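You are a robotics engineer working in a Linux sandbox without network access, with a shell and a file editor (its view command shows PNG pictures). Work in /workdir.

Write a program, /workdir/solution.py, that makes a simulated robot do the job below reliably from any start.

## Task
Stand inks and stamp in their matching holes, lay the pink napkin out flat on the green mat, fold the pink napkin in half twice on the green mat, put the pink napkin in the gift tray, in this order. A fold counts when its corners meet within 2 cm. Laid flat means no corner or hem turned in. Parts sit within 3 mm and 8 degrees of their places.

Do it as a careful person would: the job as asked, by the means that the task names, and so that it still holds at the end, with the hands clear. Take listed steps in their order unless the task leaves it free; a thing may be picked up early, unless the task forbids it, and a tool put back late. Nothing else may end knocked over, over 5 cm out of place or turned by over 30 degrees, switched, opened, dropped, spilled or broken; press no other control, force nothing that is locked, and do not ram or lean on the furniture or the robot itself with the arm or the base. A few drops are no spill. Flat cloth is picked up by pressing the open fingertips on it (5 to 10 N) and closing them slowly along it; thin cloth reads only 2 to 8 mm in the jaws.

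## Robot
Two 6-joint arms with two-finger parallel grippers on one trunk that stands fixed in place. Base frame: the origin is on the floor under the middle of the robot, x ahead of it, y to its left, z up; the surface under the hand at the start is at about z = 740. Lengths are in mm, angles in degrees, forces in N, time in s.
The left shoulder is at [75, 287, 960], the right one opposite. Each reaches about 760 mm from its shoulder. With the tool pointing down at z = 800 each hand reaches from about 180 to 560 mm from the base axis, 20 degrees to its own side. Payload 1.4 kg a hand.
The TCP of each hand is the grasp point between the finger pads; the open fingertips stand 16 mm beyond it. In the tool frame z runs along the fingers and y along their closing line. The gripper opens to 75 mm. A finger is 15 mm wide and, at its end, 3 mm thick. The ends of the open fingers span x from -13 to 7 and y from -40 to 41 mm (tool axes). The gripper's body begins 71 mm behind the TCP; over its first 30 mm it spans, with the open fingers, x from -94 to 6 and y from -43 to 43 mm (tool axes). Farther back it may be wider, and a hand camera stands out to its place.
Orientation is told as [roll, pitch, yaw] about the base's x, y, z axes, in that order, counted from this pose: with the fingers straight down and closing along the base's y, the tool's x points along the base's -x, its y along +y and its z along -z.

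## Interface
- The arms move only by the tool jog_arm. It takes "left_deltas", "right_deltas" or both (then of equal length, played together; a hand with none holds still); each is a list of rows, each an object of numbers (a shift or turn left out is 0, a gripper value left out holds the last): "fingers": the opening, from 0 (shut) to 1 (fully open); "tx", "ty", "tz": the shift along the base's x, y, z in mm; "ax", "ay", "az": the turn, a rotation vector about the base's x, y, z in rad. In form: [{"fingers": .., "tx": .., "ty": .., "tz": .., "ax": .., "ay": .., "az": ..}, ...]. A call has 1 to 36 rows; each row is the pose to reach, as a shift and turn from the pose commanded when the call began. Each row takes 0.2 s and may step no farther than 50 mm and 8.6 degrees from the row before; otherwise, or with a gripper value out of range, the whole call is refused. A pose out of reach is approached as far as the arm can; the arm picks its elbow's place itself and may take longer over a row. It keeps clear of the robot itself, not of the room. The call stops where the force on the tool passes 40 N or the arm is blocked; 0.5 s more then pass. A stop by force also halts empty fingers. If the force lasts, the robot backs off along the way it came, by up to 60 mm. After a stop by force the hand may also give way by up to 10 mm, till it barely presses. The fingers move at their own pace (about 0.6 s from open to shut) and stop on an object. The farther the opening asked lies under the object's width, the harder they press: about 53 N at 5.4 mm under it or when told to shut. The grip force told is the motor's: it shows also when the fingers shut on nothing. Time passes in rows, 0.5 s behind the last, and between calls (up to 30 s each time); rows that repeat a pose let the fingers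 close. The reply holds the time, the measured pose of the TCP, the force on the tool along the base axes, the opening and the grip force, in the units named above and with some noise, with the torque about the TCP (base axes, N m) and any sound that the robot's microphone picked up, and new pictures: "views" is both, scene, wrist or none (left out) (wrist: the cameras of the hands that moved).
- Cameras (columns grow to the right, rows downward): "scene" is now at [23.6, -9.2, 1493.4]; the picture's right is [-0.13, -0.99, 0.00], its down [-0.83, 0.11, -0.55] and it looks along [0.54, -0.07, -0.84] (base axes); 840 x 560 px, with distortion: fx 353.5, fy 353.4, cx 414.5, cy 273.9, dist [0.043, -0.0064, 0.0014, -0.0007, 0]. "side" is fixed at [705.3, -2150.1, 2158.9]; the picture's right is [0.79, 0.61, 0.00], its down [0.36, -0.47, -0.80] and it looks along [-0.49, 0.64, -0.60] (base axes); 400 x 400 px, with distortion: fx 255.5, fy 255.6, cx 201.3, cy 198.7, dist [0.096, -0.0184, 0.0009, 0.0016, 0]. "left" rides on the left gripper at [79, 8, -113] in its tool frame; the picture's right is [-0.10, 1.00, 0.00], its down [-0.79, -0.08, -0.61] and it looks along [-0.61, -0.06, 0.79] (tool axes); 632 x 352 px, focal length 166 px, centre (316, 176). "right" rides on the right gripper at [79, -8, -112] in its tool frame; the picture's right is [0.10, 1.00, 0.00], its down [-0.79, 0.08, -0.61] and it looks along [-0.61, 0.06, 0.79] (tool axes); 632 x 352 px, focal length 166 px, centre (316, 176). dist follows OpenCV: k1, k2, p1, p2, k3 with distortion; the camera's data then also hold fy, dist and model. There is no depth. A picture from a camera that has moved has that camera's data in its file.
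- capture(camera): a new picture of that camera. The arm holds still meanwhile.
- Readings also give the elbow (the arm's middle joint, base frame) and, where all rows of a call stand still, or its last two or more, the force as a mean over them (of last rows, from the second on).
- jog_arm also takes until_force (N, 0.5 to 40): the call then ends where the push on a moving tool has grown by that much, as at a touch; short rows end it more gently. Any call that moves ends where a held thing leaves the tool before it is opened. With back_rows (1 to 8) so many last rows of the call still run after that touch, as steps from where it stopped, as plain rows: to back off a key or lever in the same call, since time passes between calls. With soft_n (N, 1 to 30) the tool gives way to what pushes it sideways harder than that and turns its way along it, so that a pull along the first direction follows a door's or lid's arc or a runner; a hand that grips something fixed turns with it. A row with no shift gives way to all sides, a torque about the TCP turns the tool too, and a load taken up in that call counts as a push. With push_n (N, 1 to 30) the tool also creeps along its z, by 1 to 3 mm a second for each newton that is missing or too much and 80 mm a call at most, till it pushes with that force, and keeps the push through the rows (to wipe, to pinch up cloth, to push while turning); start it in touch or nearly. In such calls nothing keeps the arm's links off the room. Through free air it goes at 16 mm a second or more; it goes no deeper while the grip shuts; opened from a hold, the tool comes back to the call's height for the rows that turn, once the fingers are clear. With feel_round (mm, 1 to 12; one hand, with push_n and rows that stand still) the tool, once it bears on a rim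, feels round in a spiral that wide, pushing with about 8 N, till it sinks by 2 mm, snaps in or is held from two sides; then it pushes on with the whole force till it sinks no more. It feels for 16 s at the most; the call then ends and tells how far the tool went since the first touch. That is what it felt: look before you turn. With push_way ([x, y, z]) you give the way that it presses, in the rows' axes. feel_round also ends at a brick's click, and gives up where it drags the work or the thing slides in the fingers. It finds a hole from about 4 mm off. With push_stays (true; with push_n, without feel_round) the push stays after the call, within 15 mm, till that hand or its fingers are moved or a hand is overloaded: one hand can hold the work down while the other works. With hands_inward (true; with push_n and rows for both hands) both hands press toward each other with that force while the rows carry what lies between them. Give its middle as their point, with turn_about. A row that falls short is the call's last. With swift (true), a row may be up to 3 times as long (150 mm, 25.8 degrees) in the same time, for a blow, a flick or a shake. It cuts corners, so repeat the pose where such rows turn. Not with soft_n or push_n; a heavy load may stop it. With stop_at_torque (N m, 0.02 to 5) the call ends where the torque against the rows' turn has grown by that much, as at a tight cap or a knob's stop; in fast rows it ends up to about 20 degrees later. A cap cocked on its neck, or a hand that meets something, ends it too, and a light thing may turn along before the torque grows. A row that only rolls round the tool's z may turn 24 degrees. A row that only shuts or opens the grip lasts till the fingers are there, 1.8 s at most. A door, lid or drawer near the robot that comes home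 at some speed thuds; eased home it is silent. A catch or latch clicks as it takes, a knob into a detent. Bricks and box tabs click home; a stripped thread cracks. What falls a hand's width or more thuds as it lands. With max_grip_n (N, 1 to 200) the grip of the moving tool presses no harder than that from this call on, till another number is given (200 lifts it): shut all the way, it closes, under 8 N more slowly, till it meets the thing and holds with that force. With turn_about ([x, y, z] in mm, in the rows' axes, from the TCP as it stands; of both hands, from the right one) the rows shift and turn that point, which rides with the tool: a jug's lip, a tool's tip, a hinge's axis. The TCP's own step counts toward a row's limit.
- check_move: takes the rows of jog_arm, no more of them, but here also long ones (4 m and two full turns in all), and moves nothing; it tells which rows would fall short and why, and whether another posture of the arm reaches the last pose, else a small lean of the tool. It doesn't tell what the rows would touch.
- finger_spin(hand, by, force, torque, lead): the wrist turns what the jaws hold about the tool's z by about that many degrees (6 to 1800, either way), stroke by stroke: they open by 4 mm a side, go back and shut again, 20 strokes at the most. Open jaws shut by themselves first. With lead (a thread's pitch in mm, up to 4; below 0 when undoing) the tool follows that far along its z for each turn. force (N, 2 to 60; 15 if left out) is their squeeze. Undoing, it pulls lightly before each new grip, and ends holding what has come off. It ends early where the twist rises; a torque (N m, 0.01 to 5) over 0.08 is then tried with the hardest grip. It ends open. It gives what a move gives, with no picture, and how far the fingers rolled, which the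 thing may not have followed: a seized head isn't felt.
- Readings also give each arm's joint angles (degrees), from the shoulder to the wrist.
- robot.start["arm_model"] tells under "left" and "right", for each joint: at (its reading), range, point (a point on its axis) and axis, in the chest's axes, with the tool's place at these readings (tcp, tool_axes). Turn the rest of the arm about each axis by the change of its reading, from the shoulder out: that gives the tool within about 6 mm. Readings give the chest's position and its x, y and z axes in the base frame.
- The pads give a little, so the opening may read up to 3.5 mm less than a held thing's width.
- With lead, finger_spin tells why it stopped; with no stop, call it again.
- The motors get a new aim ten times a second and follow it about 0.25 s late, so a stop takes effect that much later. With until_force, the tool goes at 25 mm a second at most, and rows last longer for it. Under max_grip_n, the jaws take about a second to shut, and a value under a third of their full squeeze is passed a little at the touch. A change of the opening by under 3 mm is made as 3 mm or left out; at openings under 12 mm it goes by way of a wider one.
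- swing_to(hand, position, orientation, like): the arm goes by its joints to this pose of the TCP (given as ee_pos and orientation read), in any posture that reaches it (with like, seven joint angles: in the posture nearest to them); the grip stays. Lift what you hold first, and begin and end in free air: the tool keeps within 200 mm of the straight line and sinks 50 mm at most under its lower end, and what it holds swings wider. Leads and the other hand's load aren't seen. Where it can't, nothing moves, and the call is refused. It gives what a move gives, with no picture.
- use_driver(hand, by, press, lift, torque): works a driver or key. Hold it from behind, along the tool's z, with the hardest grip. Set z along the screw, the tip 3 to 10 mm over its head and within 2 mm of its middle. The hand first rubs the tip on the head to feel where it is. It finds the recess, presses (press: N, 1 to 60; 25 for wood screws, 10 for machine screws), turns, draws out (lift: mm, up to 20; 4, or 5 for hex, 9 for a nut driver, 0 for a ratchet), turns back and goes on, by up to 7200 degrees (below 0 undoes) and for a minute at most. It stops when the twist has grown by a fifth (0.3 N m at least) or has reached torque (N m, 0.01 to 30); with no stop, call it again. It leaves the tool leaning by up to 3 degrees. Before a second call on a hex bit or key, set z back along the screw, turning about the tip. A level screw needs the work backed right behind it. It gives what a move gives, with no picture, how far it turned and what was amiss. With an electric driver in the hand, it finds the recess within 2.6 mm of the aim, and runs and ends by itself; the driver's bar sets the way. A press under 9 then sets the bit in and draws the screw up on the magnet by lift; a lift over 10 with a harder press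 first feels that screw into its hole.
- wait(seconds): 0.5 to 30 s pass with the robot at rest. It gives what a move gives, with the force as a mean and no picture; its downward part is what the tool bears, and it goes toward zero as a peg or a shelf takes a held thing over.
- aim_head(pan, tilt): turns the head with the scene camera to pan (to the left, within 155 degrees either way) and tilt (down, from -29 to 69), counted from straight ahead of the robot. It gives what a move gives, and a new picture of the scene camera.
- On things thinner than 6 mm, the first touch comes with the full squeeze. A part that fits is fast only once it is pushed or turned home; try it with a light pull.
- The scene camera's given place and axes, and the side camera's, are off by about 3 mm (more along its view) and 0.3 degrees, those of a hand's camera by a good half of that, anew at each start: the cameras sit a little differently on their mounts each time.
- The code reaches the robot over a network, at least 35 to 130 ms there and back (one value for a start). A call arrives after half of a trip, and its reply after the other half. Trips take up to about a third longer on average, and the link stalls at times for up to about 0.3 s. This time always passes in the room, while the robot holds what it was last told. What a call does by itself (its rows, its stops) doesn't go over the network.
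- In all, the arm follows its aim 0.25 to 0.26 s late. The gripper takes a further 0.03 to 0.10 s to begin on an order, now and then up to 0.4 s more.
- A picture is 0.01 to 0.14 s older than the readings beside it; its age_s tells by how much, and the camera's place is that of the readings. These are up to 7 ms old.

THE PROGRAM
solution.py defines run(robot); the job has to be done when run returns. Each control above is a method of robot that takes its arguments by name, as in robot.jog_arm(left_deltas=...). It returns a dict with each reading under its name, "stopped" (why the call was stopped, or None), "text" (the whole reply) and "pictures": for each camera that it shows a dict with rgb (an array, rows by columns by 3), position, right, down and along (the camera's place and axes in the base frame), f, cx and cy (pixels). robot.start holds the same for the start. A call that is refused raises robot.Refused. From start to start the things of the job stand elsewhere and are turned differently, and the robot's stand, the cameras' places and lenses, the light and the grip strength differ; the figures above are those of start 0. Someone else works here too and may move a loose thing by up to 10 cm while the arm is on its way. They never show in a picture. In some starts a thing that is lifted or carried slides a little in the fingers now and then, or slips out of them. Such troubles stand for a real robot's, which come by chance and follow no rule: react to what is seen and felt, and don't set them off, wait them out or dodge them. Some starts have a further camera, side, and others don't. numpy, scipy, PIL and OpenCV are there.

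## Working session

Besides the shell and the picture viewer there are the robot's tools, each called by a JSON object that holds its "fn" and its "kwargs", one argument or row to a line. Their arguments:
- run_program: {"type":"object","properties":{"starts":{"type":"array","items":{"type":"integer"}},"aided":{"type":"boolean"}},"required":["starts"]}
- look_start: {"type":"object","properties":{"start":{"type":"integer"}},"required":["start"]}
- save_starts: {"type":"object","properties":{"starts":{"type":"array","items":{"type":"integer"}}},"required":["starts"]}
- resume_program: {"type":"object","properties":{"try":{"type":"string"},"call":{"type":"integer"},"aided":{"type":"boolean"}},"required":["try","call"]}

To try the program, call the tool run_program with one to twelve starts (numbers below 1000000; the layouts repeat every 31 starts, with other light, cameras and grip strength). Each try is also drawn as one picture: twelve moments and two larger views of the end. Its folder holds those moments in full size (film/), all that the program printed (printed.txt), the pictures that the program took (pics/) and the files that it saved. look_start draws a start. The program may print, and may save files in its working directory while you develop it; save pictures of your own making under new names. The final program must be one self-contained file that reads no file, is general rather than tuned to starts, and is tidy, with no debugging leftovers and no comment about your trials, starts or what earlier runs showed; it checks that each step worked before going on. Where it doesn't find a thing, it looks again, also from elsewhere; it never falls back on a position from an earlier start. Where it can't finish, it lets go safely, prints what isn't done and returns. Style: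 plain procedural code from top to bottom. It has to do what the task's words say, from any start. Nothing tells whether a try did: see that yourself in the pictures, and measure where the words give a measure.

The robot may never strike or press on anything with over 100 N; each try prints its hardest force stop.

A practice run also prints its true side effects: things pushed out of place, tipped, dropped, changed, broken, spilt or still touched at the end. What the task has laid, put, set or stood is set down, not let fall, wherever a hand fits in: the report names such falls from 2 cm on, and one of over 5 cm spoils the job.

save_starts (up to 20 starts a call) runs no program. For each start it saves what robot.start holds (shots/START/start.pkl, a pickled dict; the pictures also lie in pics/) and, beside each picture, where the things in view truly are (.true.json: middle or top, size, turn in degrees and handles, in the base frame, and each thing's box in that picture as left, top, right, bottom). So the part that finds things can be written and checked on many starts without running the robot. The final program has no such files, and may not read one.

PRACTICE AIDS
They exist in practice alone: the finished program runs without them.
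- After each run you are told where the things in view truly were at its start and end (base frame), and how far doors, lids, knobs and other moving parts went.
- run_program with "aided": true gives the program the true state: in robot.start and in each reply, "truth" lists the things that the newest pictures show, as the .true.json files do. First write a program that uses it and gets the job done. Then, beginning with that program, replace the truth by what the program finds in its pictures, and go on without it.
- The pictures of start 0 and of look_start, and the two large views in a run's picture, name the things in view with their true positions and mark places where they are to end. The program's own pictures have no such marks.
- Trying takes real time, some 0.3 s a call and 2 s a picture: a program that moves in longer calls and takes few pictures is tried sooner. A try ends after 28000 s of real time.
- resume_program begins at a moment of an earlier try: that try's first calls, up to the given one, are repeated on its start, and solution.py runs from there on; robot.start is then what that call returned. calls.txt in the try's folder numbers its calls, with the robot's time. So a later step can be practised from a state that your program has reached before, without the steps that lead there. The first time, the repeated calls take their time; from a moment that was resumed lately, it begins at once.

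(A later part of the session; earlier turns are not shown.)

```bash
cd /workdir; cat dev/p1_base.py dev/p2_see.py
```

```text
"""Stands the inks and the stamp in the gift tray, lays the napkin flat, folds it twice and puts it in the tray.

Lengths are in mm and angles in radians unless a name or a comment says degrees.  A pose is (position, rotation
matrix).  S is the dict that holds the robot, its last reply and all that has been measured so far.
"""
import itertools

import cv2
import numpy as np
from scipy.ndimage import gaussian_filter1d, map_coordinates, maximum_filter1d
from scipy.optimize import least_squares
from scipy.spatial.transform import Rotation

# ---------------------------------------------------------------- the arms

SIDES = {'left': 1, 'right': -1}
DOWN = np.diag([-1.0, 1.0, -1.0])
UP = np.array([0.0, 0.0, 1.0])
JOINT_POINTS = np.array([[60, 0, 919], [80, 0, 960], [80, 0, 1224], [325, 0, 1284], [325, 0, 1210], [325, 0, 1210.0]])
JOINT_AXES = np.array([[0, 0, 1], [0, 1, 0], [0, 1, 0], [0, 1, 0], [1, 0, 0], [0, 0, 1.0]])
HOME_TCP = np.array([281, 0, 1043.7])
JOINT_LOW = np.radians([-140, -80, -68, -172, -80, -112])
JOINT_HIGH = np.radians([140, 110, 80, -5, 80, 112])
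BACKLASH = np.radians([0.17, 0.05, 0.02, 0.02, 0.12, 0.07])
STIFFNESS = np.array([80, 80, 80, 10, 10, 10.0])
JOINT_LAG = np.array([0, 0, 0, 0.45, 0.45, 0.45])
TIP = 16.0


def rot(vector):
    return cv2.Rodrigues(np.asarray(vector, float))[0]


def rotvec(R):
    return Rotation.from_matrix(R).as_rotvec()


def unit(v):
    return np.asarray(v, float) / (np.linalg.norm(v, axis=-1, keepdims=True) + 1e-12)


def heading(v):
    return np.degrees(np.arctan2(v[1], v[0]))


def toward(degrees):
    return np.array([np.cos(np.radians(degrees)), np.sin(np.radians(degrees))])


def wrap(degrees, period=360):
    return (degrees + period / 2) % period - period / 2


def at(xy, z):
    return np.array([xy[0], xy[1], z], float)


def grid(*ranges):
    return np.array(list(itertools.product(*ranges)), float)


def tool(yaw=0.0, lean=0.0, roll=0.0):
    """Fingers down, the hand facing yaw, the fingers leaning ahead by lean and to the left by roll (degrees)."""
    yaw, lean, roll = np.radians([yaw, lean, roll])
    return rot([0, 0, yaw]) @ rot([roll, 0, 0]) @ rot([0, -lean, 0]) @ DOWN


def arm_base(side):
    return np.array([60.0, 300.0 * SIDES[side]])


def forward(side, q):
    R, t = np.eye(3), np.array([0.0, 300.0 * SIDES[side], 0.0])
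    for point, axis, angle in zip(JOINT_POINTS, JOINT_AXES, q):
        turn = rot(axis * angle)
        t, R = R @ (point - turn @ point) + t, R @ turn
    return R @ HOME_TCP + t, R @ DOWN


def inverse(side, p, R):
    """Joint angles for a pose; the arm is taken as stretched where the pose is too far."""
    wrist = p + R @ [-44, 0, -166.3] - at(arm_base(side), 960)
    pan = np.arctan2(wrist[1], wrist[0])
    M = rot([0, 0, -pan]) @ R @ DOWN
    pitch, tilt, spin = np.arctan2(M[0, 2], M[2, 2]), -np.arcsin(np.clip(M[1, 2], -1, 1)), np.arctan2(M[1, 0], M[1, 1])
    r, z = np.hypot(wrist[0], wrist[1]) - 20 + 74 * np.sin(pitch), wrist[2] + 74 * np.cos(pitch)
    upper, fore, span = 264.0, np.hypot(245, 60), np.hypot(r, z)
    shoulder = np.arctan2(r, z) - np.arccos(np.clip((upper ** 2 + span ** 2 - fore ** 2) / (2 * upper * span), -1, 1))
    slope = np.arctan2(r - upper * np.sin(shoulder), z - upper * np.cos(shoulder)) - np.arctan2(245, 60)
    return np.array([pan, shoulder, slope - shoulder, pitch - slope, tilt, spin])


def read_pose(reply, side):
    R = Rotation.from_euler('xyz', reply[side + '_orientation'], degrees=True).as_matrix() @ DOWN
    return np.array(reply[side + '_ee_pos'], float), R


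def true_pose(side, model, q):
    """Where the tool is at these joint readings; model holds joint offsets (degrees), base shift, camera errors."""
    p, R = forward(side, q + np.radians(model[:6]))
    return p + model[6:9], R


def joints_for(S, side, p, R):
    model = S['model'][side]
    return inverse(side, p - model[6:9], R) - np.radians(model[:6])


def margin(S, side, p, R):
    """Degrees that the joints have left to their limits at a pose; below 0 it is out of reach."""
    q = joints_for(S, side, p, R)
    return np.degrees(min((q - JOINT_LOW).min(), (JOINT_HIGH - q).min()))


def joints_read(S, side):
    return inverse(side, *read_pose(S['reply'], side))


def joints_now(S, side):
    q = joints_read(S, side)
    return q - BACKLASH * np.tanh((S['command'][side] - q) / 0.003)


def hand(S, side):
    return true_pose(side, S['model'][side], joints_now(S, side))


def friction(q):
    """By how much each joint's command has to lead it before it moves."""
    reach = 264 * np.sin(q[1]) + 130
    return np.radians([0.25, 0.35 + 0.0042 * max(reach, 60), 1.0, 0.7, 0.85, 0.75])


# ---------------------------------------------------------------- moving

class Trouble(Exception):
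    """The job cannot be carried on."""


def send(S, plans, fingers=None, **options):
    """Plays rows of commanded joint angles, one list for each side, and keeps track of the command."""
    count = len(next(iter(plans.values())))
    for first in range(0, count, 36):
        rows = {}
        for side, plan in plans.items():
            p0, R0 = forward(side, S['command'][side])
            rows[side + '_deltas'] = []
            for k in range(first, min(first + 36, count)):
                p, R = forward(side, plan[k])
                row = dict(zip(('tx', 'ty', 'tz', 'ax', 'ay', 'az'), map(float, np.r_[p - p0, rotvec(R @ R0.T)])))
                if fingers and side in fingers:
                    openings = np.atleast_1d(fingers[side])
                    row['fingers'] = float(np.clip(openings[min(k, len(openings) - 1)] / 75, 0, 1))
                rows[side + '_deltas'].append(row)
        if first + 36 < count:
            S['reply'] = S['robot'].jog_arm(**rows, **dict(options, views='none'))
        else:
            S['reply'] = S['robot'].jog_arm(**rows, **dict({'views': 'none'}, **options))
        for side, plan in plans.items():
            S['command'][side] = plan[min(first + 36, count) - 1]
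        if S['reply']['stopped']:
            print('stopped:', S['reply']['stopped'])
            for side in plans:
                S['command'][side] = joints_read(S, side)
                S['aim'][side] = hand(S, side)
            return False
        if 'out of reach' in S['reply']['text']:
            for side in plans:
                start_afresh(S, side)
            return False
    return True


def start_afresh(S, side):
    """Makes the command known again, after the robot has changed it by itself, by swinging to where the hand is."""
    reply = S['reply']
    S['command'][side] = joints_read(S, side)
    try:
        S['reply'] = S['robot'].swing_to(hand=side, position=list(reply[side + '_ee_pos']), like=list(reply[side + '_joint angles']),
                                         orientation=list(reply[side + '_orientation']))
        S['astray'].discard(side)
    except S['robot'].Refused:
        S['astray'].add(side)
        say('swing refused', side)  #DEV
    S['aim'][side] = hand(S, side)


def between(a, b, share):
    return a[0] + (b[0] - a[0]) * share, rot(rotvec(b[1] @ a[1].T) * share) @ a[1]


def move(S, paths, step=38.0, turn=6.5, hold=0, fingers=None, **options):
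    """Leads the hands through lists of true poses, with the joints' friction allowed for.  False if stopped."""
    paths = {side: [S['aim'][side]] + (path if isinstance(path, list) else [path]) for side, path in paths.items()}
    poses = {side: [] for side in paths}
    for k in range(len(next(iter(paths.values()))) - 1):
        need = max(max(np.linalg.norm(path[k + 1][0] - path[k][0]) / step,
                       np.degrees(np.linalg.norm(rotvec(path[k + 1][1] @ path[k][1].T))) / turn) for path in paths.values())
        count = max(1, int(np.ceil(need - 1e-6)))
        for side, path in paths.items():
            poses[side] += [between(path[k], path[k + 1], (i + 1) / count) for i in range(count)]
    plans = {}
    for side, path in paths.items():
        last = joints_read(S, side)
        lead = S['command'][side] - last
        plans[side] = []
        angles = [np.clip(joints_for(S, side, *pose), JOINT_LOW, JOINT_HIGH) for pose in poses[side]]
        for q, after in zip(angles, angles[1:] + angles[-1:]):
            limit = friction(q)
            lead = np.clip(lead + np.clip(5 * (q - last), -0.7 * limit, 0.7 * limit), -limit, limit)
            plans[side].append(q + lead + JOINT_LAG * (after - q))
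            last = q
        plans[side] += plans[side][-1:] * hold
        S['aim'][side] = path[-1]
    return send(S, in_small_steps(S, plans), fingers, **options)


def in_small_steps(S, plans):
    """Splits any row that is longer than the robot accepts."""
    def too_long(side, rows):
        poses = [forward(side, q) for q in rows]
        return any(np.linalg.norm(p1 - p0) > 48.5 or np.degrees(np.linalg.norm(rotvec(R1 @ R0.T))) > 8.3
                   for (p0, R0), (p1, R1) in zip(poses, poses[1:]))

    result = {side: [S['command'][side]] for side in plans}
    for k in range(len(next(iter(plans.values())))):
        count = 2
        while any(too_long(side, np.linspace(result[side][-1], plan[k], count)) for side, plan in plans.items()):
            count += 1
        for side, plan in plans.items():
            result[side] += list(np.linspace(result[side][-1], plan[k], count)[1:])
    return {side: rows[1:] for side, rows in result.items()}


def miss(S, side):
    """How far the fingertips are from where they are meant to be."""
    (p, R), (p_aim, R_aim) = hand(S, side), S['aim'][side]
    return p + TIP * R[:, 2] - p_aim - TIP * R_aim[:, 2]


def settle(S, sides, within=1.5, tries=4):
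    """Works off what friction has left between the hands and their aims, the slant of the closing line included."""
    for _ in range(tries):
        plans = {}
        for side in sides:
            slant = np.degrees(hand(S, side)[1][2, 1] - S['aim'][side][1][2, 1])
            if max(np.linalg.norm(miss(S, side)), 4 * abs(slant)) > within:
                goal, q = joints_for(S, side, *S['aim'][side]), joints_read(S, side)
                error = goal - joints_now(S, side)
                way, lead = np.sign(error), S['command'][side] - q
                wanted = q + error + way * np.clip(way * lead, 0.65 * friction(q), friction(q) + np.radians(1.5))
                plans[side] = [np.where(np.abs(error) > np.radians(0.08), wanted, S['command'][side])] * 2
        if not plans or not send(S, in_small_steps(S, plans)):
            break


def tips_at(point, R):
    """The pose that puts the fingertips at a point."""
    return np.asarray(point, float) - TIP * R[:, 2], R


def reaching(S, side, point, yaw=None, lean=10, spare=10, roll=0):
    """Yaw and lean, as near to the wished ones as reach allows, for the fingertips at a point; None if too far."""
    bearing = heading(point[:2] - arm_base(side))
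    yaw = bearing if yaw is None else bearing + wrap(yaw - bearing)
    options = [(extra + 45 * share * abs(yaw - bearing) / 30, yaw + share * (bearing - yaw), lean + extra)
               for share in np.linspace(0, 1, 6) for extra in range(0, 90 - int(lean), 3)]
    for _, turned, leaned in sorted(options):
        if margin(S, side, *tips_at(point, tool(turned, leaned, roll))) > spare:
            return turned, leaned
    return None


def grip(S, openings, rows=3, **options):
    """Moves the fingers to these openings (mm) with the arms at rest."""
    return send(S, {side: [S['command'][side]] * rows for side in openings}, openings, **options)


def width(S, side):
    return S['reply'][side + '_width']


def parked(side):
    return np.array([270.0, 300.0 if side == 'left' else -400.0, 1130.0]), tool(0 if side == 'left' else -25, 35)


def park(S, sides=tuple(SIDES), **options):
    return move(S, {side: parked(side) for side in sides}, step=44, **options)


# ---------------------------------------------------------------- cameras

def camera_axes(pic):
    u, _, v = np.linalg.svd(np.array([pic['right'], pic['down'], pic['along']], float).T)
    return u @ v


def placed(pic, p, R):
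    return dict(pic, position=np.asarray(p, float), right=R[:, 0], down=R[:, 1], along=R[:, 2])


def nudged(pic, x):
    return placed(pic, pic['position'] + x[:3], rot(np.radians(x[3:6])) @ camera_axes(pic))


def project(pic, points):
    c = (np.asarray(points, float) - pic['position']) @ np.array([pic['right'], pic['down'], pic['along']], float).T
    depth = np.maximum(c[..., 2], 1e-3)
    x, y = c[..., 0] / depth, c[..., 1] / depth
    if 'dist' in pic:
        k1, k2, p1, p2, k3 = pic['dist']
        r2 = np.minimum(x * x + y * y, 3.0)
        k = 1 + r2 * (k1 + r2 * (k2 + r2 * k3))
        x, y = x * k + 2 * p1 * x * y + p2 * (r2 + 2 * x * x), y * k + p1 * (r2 + 2 * y * y) + 2 * p2 * x * y
    return np.stack([x * pic['f'] + pic['cx'], y * pic.get('fy', pic['f']) + pic['cy']], -1)


def rays(pic, pixels):
    K = np.array([[pic['f'], 0, pic['cx']], [0, pic.get('fy', pic['f']), pic['cy']], [0, 0, 1]])
    flat = np.asarray(pixels, float).reshape(-1, 1, 2)
    flat = cv2.undistortPoints(flat, K, np.array(pic.get('dist', np.zeros(5)), float)).reshape(-1, 2)
    return np.c_[flat, np.ones(len(flat))] @ camera_axes(pic).T


def on_plane(pic, pixels, z):
    d = rays(pic, pixels)
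    return pic['position'] + d * ((z - pic['position'][2]) / np.minimum(d[:, 2], -1e-3))[:, None]


def in_picture(pic, pixels, border=2):
    height, breadth = pic['rgb'].shape[:2]
    return ((pixels >= border) & (pixels <= [breadth - 1 - border, height - 1 - border])).all(-1)


def sample(image, pixels):
    """The image's values at any array of pixel positions."""
    flat = np.asarray(pixels, float).reshape(-1, 2)
    layers = image[..., None] if image.ndim == 2 else image
    values = np.stack([map_coordinates(layers[..., c], flat.T[::-1], output=np.float32, order=1, mode='nearest')
                       for c in range(layers.shape[2])], -1)
    return values.reshape(np.shape(pixels)[:-1] + image.shape[2:])


def mounted(pic, mount, side, model, q):
    """A hand camera's picture with the place that the arm's model gives it."""
    p, R = true_pose(side, model, q)
    return placed(pic, p + R @ (mount[0] + model[9:12]), R @ rot(np.radians(model[12:15])) @ mount[1])


def hand_picture(S, side):
    """A new picture of a hand's camera, placed where that camera truly is."""
    S['reply'] = S['robot'].jog_arm(**{side + '_deltas': [{}]}, views='wrist')
    pic = S['reply']['pictures'][side]
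    p, R = read_pose(S['reply'], side)
    S['mount'][side] = R.T @ (np.array(pic['position'], float) - p), R.T @ camera_axes(pic)
    return dict(mounted(pic, S['mount'][side], side, S['model'][side], joints_now(S, side)), side=side,
                white=S['white'].get(side))


def head_picture(S):
    pic = S['robot'].capture(camera='scene')['pictures']['scene']
    return nudged(dict(pic, position=np.array(pic['position'], float), white=S['white'].get('head')), S['head error'])


# ---------------------------------------------------------------- the mat, and calibrating on its grid
< truncated lines 366-511 >
...im(mat, points) > 15])
    colours = sample(smooth(pic), pixels[in_picture(pic, pixels)])
    colours = colours[(colours.min(1) > 0.62 * colours.max(1)) & (colours.max(1) < 252)]
    if len(colours) < 10:
        return np.full(3, 200, np.float32)
    return np.median(colours[colours[:, 1] > 0.7 * np.percentile(colours[:, 1], 80)], 0)


def learn_from(S, side, pic, rough=False):
    """Improves the arm's model by a hand picture that shows the mat.  False if the grid was not found."""
    seen = place_by_mat(pic, S['mat'], rough)
    if seen is None:
        return False
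    S['sightings'][side].append((joints_now(S, side), seen['position'], camera_axes(seen)))
    mount = S['mount'][side]

    def errors(model):
        parts = [model / np.r_[0.6, 1, 1.2, 3, 3, 3, 12, 12, 8, 1.5, 1.5, 2.5, 0.25, 0.25, 0.25] * 0.6]
        for q, position, axes in S['sightings'][side][-24:]:
            guess = mounted({}, mount, side, model, q)
            turn = rotvec(camera_axes(guess) @ axes.T)
            shift = guess['position'] - position + np.cross(turn, -axes @ mount[1].T @ mount[0])
            parts.append(softened(np.r_[shift, 5 * np.degrees(turn)], 8 if rough else 2))
        return np.concatenate(parts)

    goal = joints_for(S, side, *S['aim'][side])
    S['model'][side] = least_squares(errors, S['model'][side]).x
    S['aim'][side] = true_pose(side, S['model'][side], goal)
    return True


def calibrate(S, side):
    """Shows the mat to a hand's camera from several sides and fits the arm's model to it."""
    sign, whites = SIDES[side], []
    views = [(20, 70, 930, 0, 5, 0), (110, 0, 900, 45, 28, 0), (30, -60, 880, -15, 15, 0), (-40, 40, 850, -55, 0, 8),
             (-60, 130, 840, 20, 0, -10), (120, 130, 850, -30, 30, 0), (0, 0, 960, 0, 10, 0), (50, 100, 900, 30, 15, 0)]
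    for count, (ahead, aside, z, turn, lean, roll) in enumerate(views):
        if count >= 6 and len(S['sightings'][side]) >= 5:
            break
        p = np.array([S['mat'][0] + ahead, np.clip(S['mat'][1] + sign * aside, -150, 150), z])
        p[1] = sign * max(sign * p[1], -70)
        bearing = heading(p[:2] - arm_base(side))
        for extra in range(0, 40, 4):
            R = tool(bearing, lean + extra, sign * roll) @ rot([0, 0, np.radians(sign * turn + bearing / 2)])
            if margin(S, side, p, R) > 8:
                break
            p[:2] -= 8 * toward(bearing)
        move(S, {side: (p, R)}, step=44, hold=1, fingers={side: 75})
        pic = hand_picture(S, side)
        learn_from(S, side, pic, rough=True)
        whites.append(table_white(pic, S['mat']))
    S['white'][side] = np.median(whites, 0)
    if len(S['sightings'][side]) < 3:
        raise Trouble(f'the {side} hand camera does not find the grid of the mat')


def begin(robot):
    S = {'robot': robot, 'reply': robot.start, 'head error': np.zeros(6), 'mount': {}, 'white': {}, 'astray': set(),
         'model': {side: np.zeros(15) for side in SIDES}, 'sightings': {side: [] for side in SIDES}, 'let go at': [],
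         'dice': np.random.default_rng(0)}
    S['command'] = {side: joints_read(S, side) for side in SIDES}
    S['aim'] = {side: hand(S, side) for side in SIDES}
    return S


def get_ready(S):
    """Clears the head's view, finds the mat and calibrates both arms on it."""
    park(S)
    for pan, tilt in ((0, 58), (0, 52), (10, 60), (-10, 60)):
        S['reply'] = S['robot'].aim_head(pan=pan, tilt=tilt)
        pic = S['reply']['pictures']['scene']
        found = find_mat(dict(pic, position=np.array(pic['position'], float)))
        if found:
            break
    else:
        raise Trouble('the green mat is not in view')
    S['mat'], S['head error'] = found
    S['white']['head'] = table_white(pic, S['mat'])
    for side in SIDES:
        calibrate(S, side)
        park(S, [side])



# ---------------------------------------------------------------- finding the inks, the stamp and the tray

# Hue (degrees), its spread and the saturation of each colour, with the table taken as white.
COLOURS = {'blue': (-133, 25, 0.45), 'red': (-3, 13, 0.45), 'yellow': (46, 9, 0.55), 'green': (126, 27, 0.28),
           'brown': (29, 12, 0.42), 'pink': (-32, 24, 0.13)}
# The parts' shapes as (radius, height) from the foot up: sides and ends of the coloured outline, arcs that show as
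# edges (1: the far half, -1: the near half), heights of solid colour and of the label, and (height, width) to grip at.
INK = {'radius': 13, 'sides': [(13, 5), (13, 31), (13, 34), (13, 37), (10, 50), (10, 53), (10, 56)],
       'ends': [(10, 58, 1), (13, 1.5, -1)], 'arcs': [(13, 9.4, -1), (13, 28.2, -1), (10, 58, -1)],
       'solid': (33, 42, 50), 'label': (15, 22), 'grips': ((28, 26), (44, 20)), 'lying grip': (28, 26)}
STAMP = {'radius': 15, 'sides': [(15, 6), (15, 11), (15, 16), (15, 21), (7.7, 33), (12, 47), (12, 50)],
         'ends': [(11, 53, 1), (15, 3, -1)], 'arcs': [(15, 22, -1)],
         'solid': (10, 20, 32), 'label': (), 'grips': ((32, 23), (40, 23)), 'lying grip': (44, 23)}
PARTS = {'blue': INK, 'red': INK, 'yellow': INK, 'green': INK, 'brown': STAMP}
# The tray in its own frame: outer half size, the holes with their rings' outer radii, and the free floor.
TRAY_HALF = np.array([105.0, 140.0])
HOLES = {'blue': (-80.3, -106.3), 'red': (-41.2, -106.3), 'yellow': (-2.0, -106.3), 'green': (37.1, -106.3),
         'brown': (78.3, -106.3)}
RINGS = {'blue': 18.7, 'red': 18.7, 'yellow': 18.7, 'green': 18.7, 'brown': 20.7}
FLOOR_MIDDLE = np.array([0.0, 31.0])
FLOOR_HALF = np.array([101.0, 105.0])
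STRIP_Z = 763.0
FLOOR_Z = 745.0
RIM_Z = 768.0


def likeness(pic, *colours):
    """For each pixel, from 0 to 1, how much it has one of these colours."""
    hue, saturation, value = cv2.split(cv2.cvtColor(np.float32(smooth(pic, 0.7) / pic['white']), cv2.COLOR_RGB2HSV))
    return np.max([np.exp(-(wrap(hue - middle) / spread) ** 4) * np.minimum(saturation * value / (value + 0.05) / full, 1)
                   for middle, spread, full in map(COLOURS.get, colours)], 0)


def edge_pixels(pic, sides, arcs, feet, axes, step):
    """Pixels just inside and just outside of a part's edges, for each of these feet and axes."""
    view = feet + 30 * axes - pic['position']
    aside = unit(np.cross(axes, view))
    upward = unit(np.cross(view, aside))
    ahead = np.cross(aside, axes)
    ahead *= np.sign((ahead * upward).sum(1))[:, None]
    marks = [(way * r, 0, h, way, 0) for r, h in sides for way in (-1, 1)]
    marks += [(r * np.cos(a), way * r * np.sin(a), h, np.cos(a), way * np.sin(a))
              for r, h, way in arcs for a in np.radians([30, 50, 70, 90, 110, 130, 150])]
    marks = np.array(marks)
    points = feet[:, None] + marks[:, :3] @ np.stack([aside, ahead, axes], 1)
    outward = step * np.linalg.norm(view, axis=1)[:, None, None] / pic['f'] * (marks[:, 3:] @ np.stack([aside, upward], 1))
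    return project(pic, points - outward), project(pic, points + outward)


def part_scores(pic, image, shape, feet, axes):
    """How well a part, with its foot and axis at each of these places, fits the image of its colour."""
    inside, outside = edge_pixels(pic, shape['sides'], shape['ends'], feet, axes, 1.4)
    solid = sample(image, project(pic, feet[:, None] + axes[:, None] * np.array(shape['solid'])[:, None]))
    score = (sample(image, inside) - sample(image, outside)).mean(1) * solid.mean(1)
    facing = unit(np.cross(np.cross(axes, pic['position'] - feet), axes))
    for h in shape['label']:
        score *= 1 - 0.3 * sample(image, project(pic, feet + h * axes + shape['radius'] * facing))
    return score * in_picture(pic, project(pic, feet + 30 * axes))


def fit_part(pic, shape, foot, axis, free):
    """Sets a part's foot and axis exactly on the edges in the picture; free: rows of (shift, change of the axis)."""
    image = np.log(smooth(pic, 0.6) + 25)
    for size, reach in ((1.0, 6), (0.5, 2), (0.25, 2)):
        steps = size * grid(*[range(-reach, reach + 1)] * len(free)) @ np.array(free, float)
        feet, axes = foot + steps[:, :3], unit(axis + steps[:, 3:])
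        inside, outside = edge_pixels(pic, shape['sides'], shape['ends'] + shape['arcs'], feet, axes, 0.8)
        scores = np.sqrt(np.linalg.norm(sample(image, inside) - sample(image, outside), axis=-1) + 0.02).mean(1)
        foot, axis = feet[scores.argmax()], axes[scores.argmax()]
    return foot, axis, scores.max()


def best_places(scores, places, apart, count):
    """The best scores, with their places, that lie some way apart."""
    found, scores = [], scores.copy()
    while len(found) < count and len(scores) and scores.max() > 0.08:
        found.append((scores.max(), places[scores.argmax()]))
        scores[np.linalg.norm(places[:, :2] - found[-1][1][:2], axis=1) < apart] = 0
    return found


def standing_parts(pic, colour, low, high, z=TABLE_Z + 1):
    """Scores and foot points of the likeliest places, within a box, where this part stands."""
    image, shape = likeness(pic, colour), PARTS[colour]
    feet = grid(np.arange(low[0], high[0], 2.5), np.arange(low[1], high[1], 2.5), [z])
    feet = feet[sample(image, project(pic, feet + UP * shape['solid'][1])) > 0.4]
    found = []
    for _, foot in best_places(part_scores(pic, image, shape, feet, np.tile(UP, (len(feet), 1))), feet, 20, 4):
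        near = foot + grid(np.arange(-3, 3.1, 0.4), np.arange(-3, 3.1, 0.4), [0])
        scores = part_scores(pic, image, shape, near, np.tile(UP, (len(near), 1)))
        found.append((scores.max(), near[scores > 0.97 * scores.max()].mean(0)))
    return sorted(found, key=lambda entry: -entry[0])


def lying_part(pic, colour, near, bias):
    """The foot and axis of a part that lies on its side near a place, or None unless that fits bias times better than standing."""
    shape, image, fits = PARTS[colour], likeness(pic, colour), []
    for lying in (False, True):
        best = np.r_[near[:2], 0]
        for size, turns in ((4, np.arange(0, 360, 12)), (0.5, np.arange(-10, 11, 2))):
            trials = best + grid(size * np.arange(-10, 11), size * np.arange(-10, 11), np.radians(turns) if lying else [0])
            axes = np.c_[lying * np.cos(trials[:, 2]), lying * np.sin(trials[:, 2]), np.full(len(trials), not lying)]
            feet = np.c_[trials[:, :2], np.full(len(trials), TABLE_Z + 1)] + lying * (shape['radius'] * UP - 28 * axes)
            scores = part_scores(pic, image, shape, feet, axes)
            best = trials[scores.argmax()]
        fits.append(scores.max())
    say('lying?', colour, np.round(fits, 2).tolist())  #DEV
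    return (feet[scores.argmax()], axes[scores.argmax()]) if fits[1] > max(bias * fits[0], 0.25) else None


def circle(middle, radius, count):
    turns = np.linspace(0, 2 * np.pi, count, endpoint=False)
    return np.asarray(middle, float) + radius * np.c_[np.cos(turns), np.sin(turns)]


def tray_scores(pic, images, frames):
    """How well the tray fits the picture in each of these frames: rings on a white strip, and a brown floor."""
    def seen(image, points, z):
        c, s = np.cos(frames[:, 2:]), np.sin(frames[:, 2:])
        x, y = frames[:, :1] + c * points[:, 0] - s * points[:, 1], frames[:, 1:2] + s * points[:, 0] + c * points[:, 1]
        return sample(image, project(pic, np.stack([x, y, np.full_like(x, z)], -1))).mean(1)

    rings = np.mean([seen(images[colour], circle(hole, RINGS[colour] - 2.3, 12), STRIP_Z) for colour, hole in HOLES.items()], 0)
    strip = seen(images['any'], grid(np.linspace(-90, 90, 9), [-131, -81]), STRIP_Z)
    floor = seen(images['brown'], grid([-85, 0, 85], [-50, 30, 120]), STRIP_Z - 10)
    return rings * (1 - strip) * (0.5 + 0.5 * floor)


def find_tray(pic, low, high):
    """The tray's frame, with its middle looked for within a box, or None."""
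    images = {colour: likeness(pic, colour) for colour in HOLES}
    images['any'] = np.max(list(images.values()), 0)
    middles = grid(np.arange(low[0] - 130, high[0] + 130, 5), np.arange(low[1] - 130, high[1] + 130, 5), [STRIP_Z])
    frames = []
    for colour in ('blue', 'red', 'yellow'):
        near = middles[sample(cv2.dilate(images[colour], square(9)), project(pic, middles)) > 0.3]
        ring = np.c_[circle((0, 0), 16, 12), np.zeros(12)]
        for _, middle in best_places(sample(images[colour], project(pic, near[:, None] + ring)).mean(1), near, 8, 8):
            frames += [np.r_[from_frame(np.r_[middle[:2], turn], -np.array(HOLES[colour]), 0)[:2], turn]
                       for turn in np.radians(np.arange(0, 360, 3))]
    if not frames:
        return None
    frames = np.array(frames)
    for size in (3, 1.5, 0.7):
        best = frames[tray_scores(pic, images, frames).argmax()]
        strip = from_frame(best, [0, -106], 0)[:2]
        frames = np.array([np.r_[from_frame(np.r_[strip + size * v[:2], best[2] + size * v[2] / 120], [0, 106], 0)[:2],
                                 best[2] + size * v[2] / 120] for v in grid(*[range(-2, 3)] * 3)])
    scores = tray_scores(pic, images, frames)
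    return frames[scores.argmax()] if scores.max() > 0.25 else None


def place_by_tray(pic, tray, filled):
    """The picture with its camera placed by those parts of the rings that the filled holes leave in view, or None."""
    light = (smooth(pic, 0.6) / pic['white']).min(2)
    to_white = np.array([way for way in circle((0, 0), 1, 48) if abs(way[1]) > 0.35] * len(HOLES))
    count = len(to_white) // len(HOLES)
    marks = np.repeat(list(HOLES.values()), count, 0) + np.repeat(list(RINGS.values()), count)[:, None] * to_white
    sight = (to_frame(tray, pic['position']) - marks) / (pic['position'][2] - STRIP_Z)
    in_view = np.ones(len(marks), bool)
    for colour, height in itertools.product(filled, range(8, 41, 8)):
        in_view &= np.linalg.norm(marks + height * sight - HOLES[colour], axis=1) > 16.5
    marks, to_white, seen = marks[in_view], to_white[in_view], pic
    for reach in (6, 3, 1.5):
        offsets = np.arange(-reach - 1, reach + 1.01, 0.25)
        scans = project(seen, from_frame(tray, marks[:, None] + to_white[:, None] * offsets[:, None], STRIP_Z))
        profiles = sample(light, scans)
        rise = profiles[:, 8:] - profiles[:, :-8]
        weights = np.maximum(rise - 0.7 * rise.max(1, keepdims=True), 0) + 1e-9
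        found = (weights[..., None] * scans[:, 4:-4]).sum(1) / weights.sum(1)[:, None]
        good = in_picture(pic, scans).all(1) & (rise.max(1) > 0.2 * profiles.max(1)) & (profiles.max(1) > 0.2)
        if good.sum() < 20:
            return None

        def errors(v):
            off = to_frame(tray, on_plane(nudged(pic, v), found[good], STRIP_Z)) - marks[good]
            return np.r_[softened((off * to_white[good]).sum(1) - v[6], 0.15 * reach), v / [8, 8, 3, 0.7, 0.7, 2, 0.3] * 0.5]

        fit = least_squares(errors, np.zeros(7))
        seen = nudged(pic, fit.x)
    return seen if np.sum(np.abs(fit.fun[:-7]) < 0.3) > max(20, 0.6 * good.sum()) else None
```

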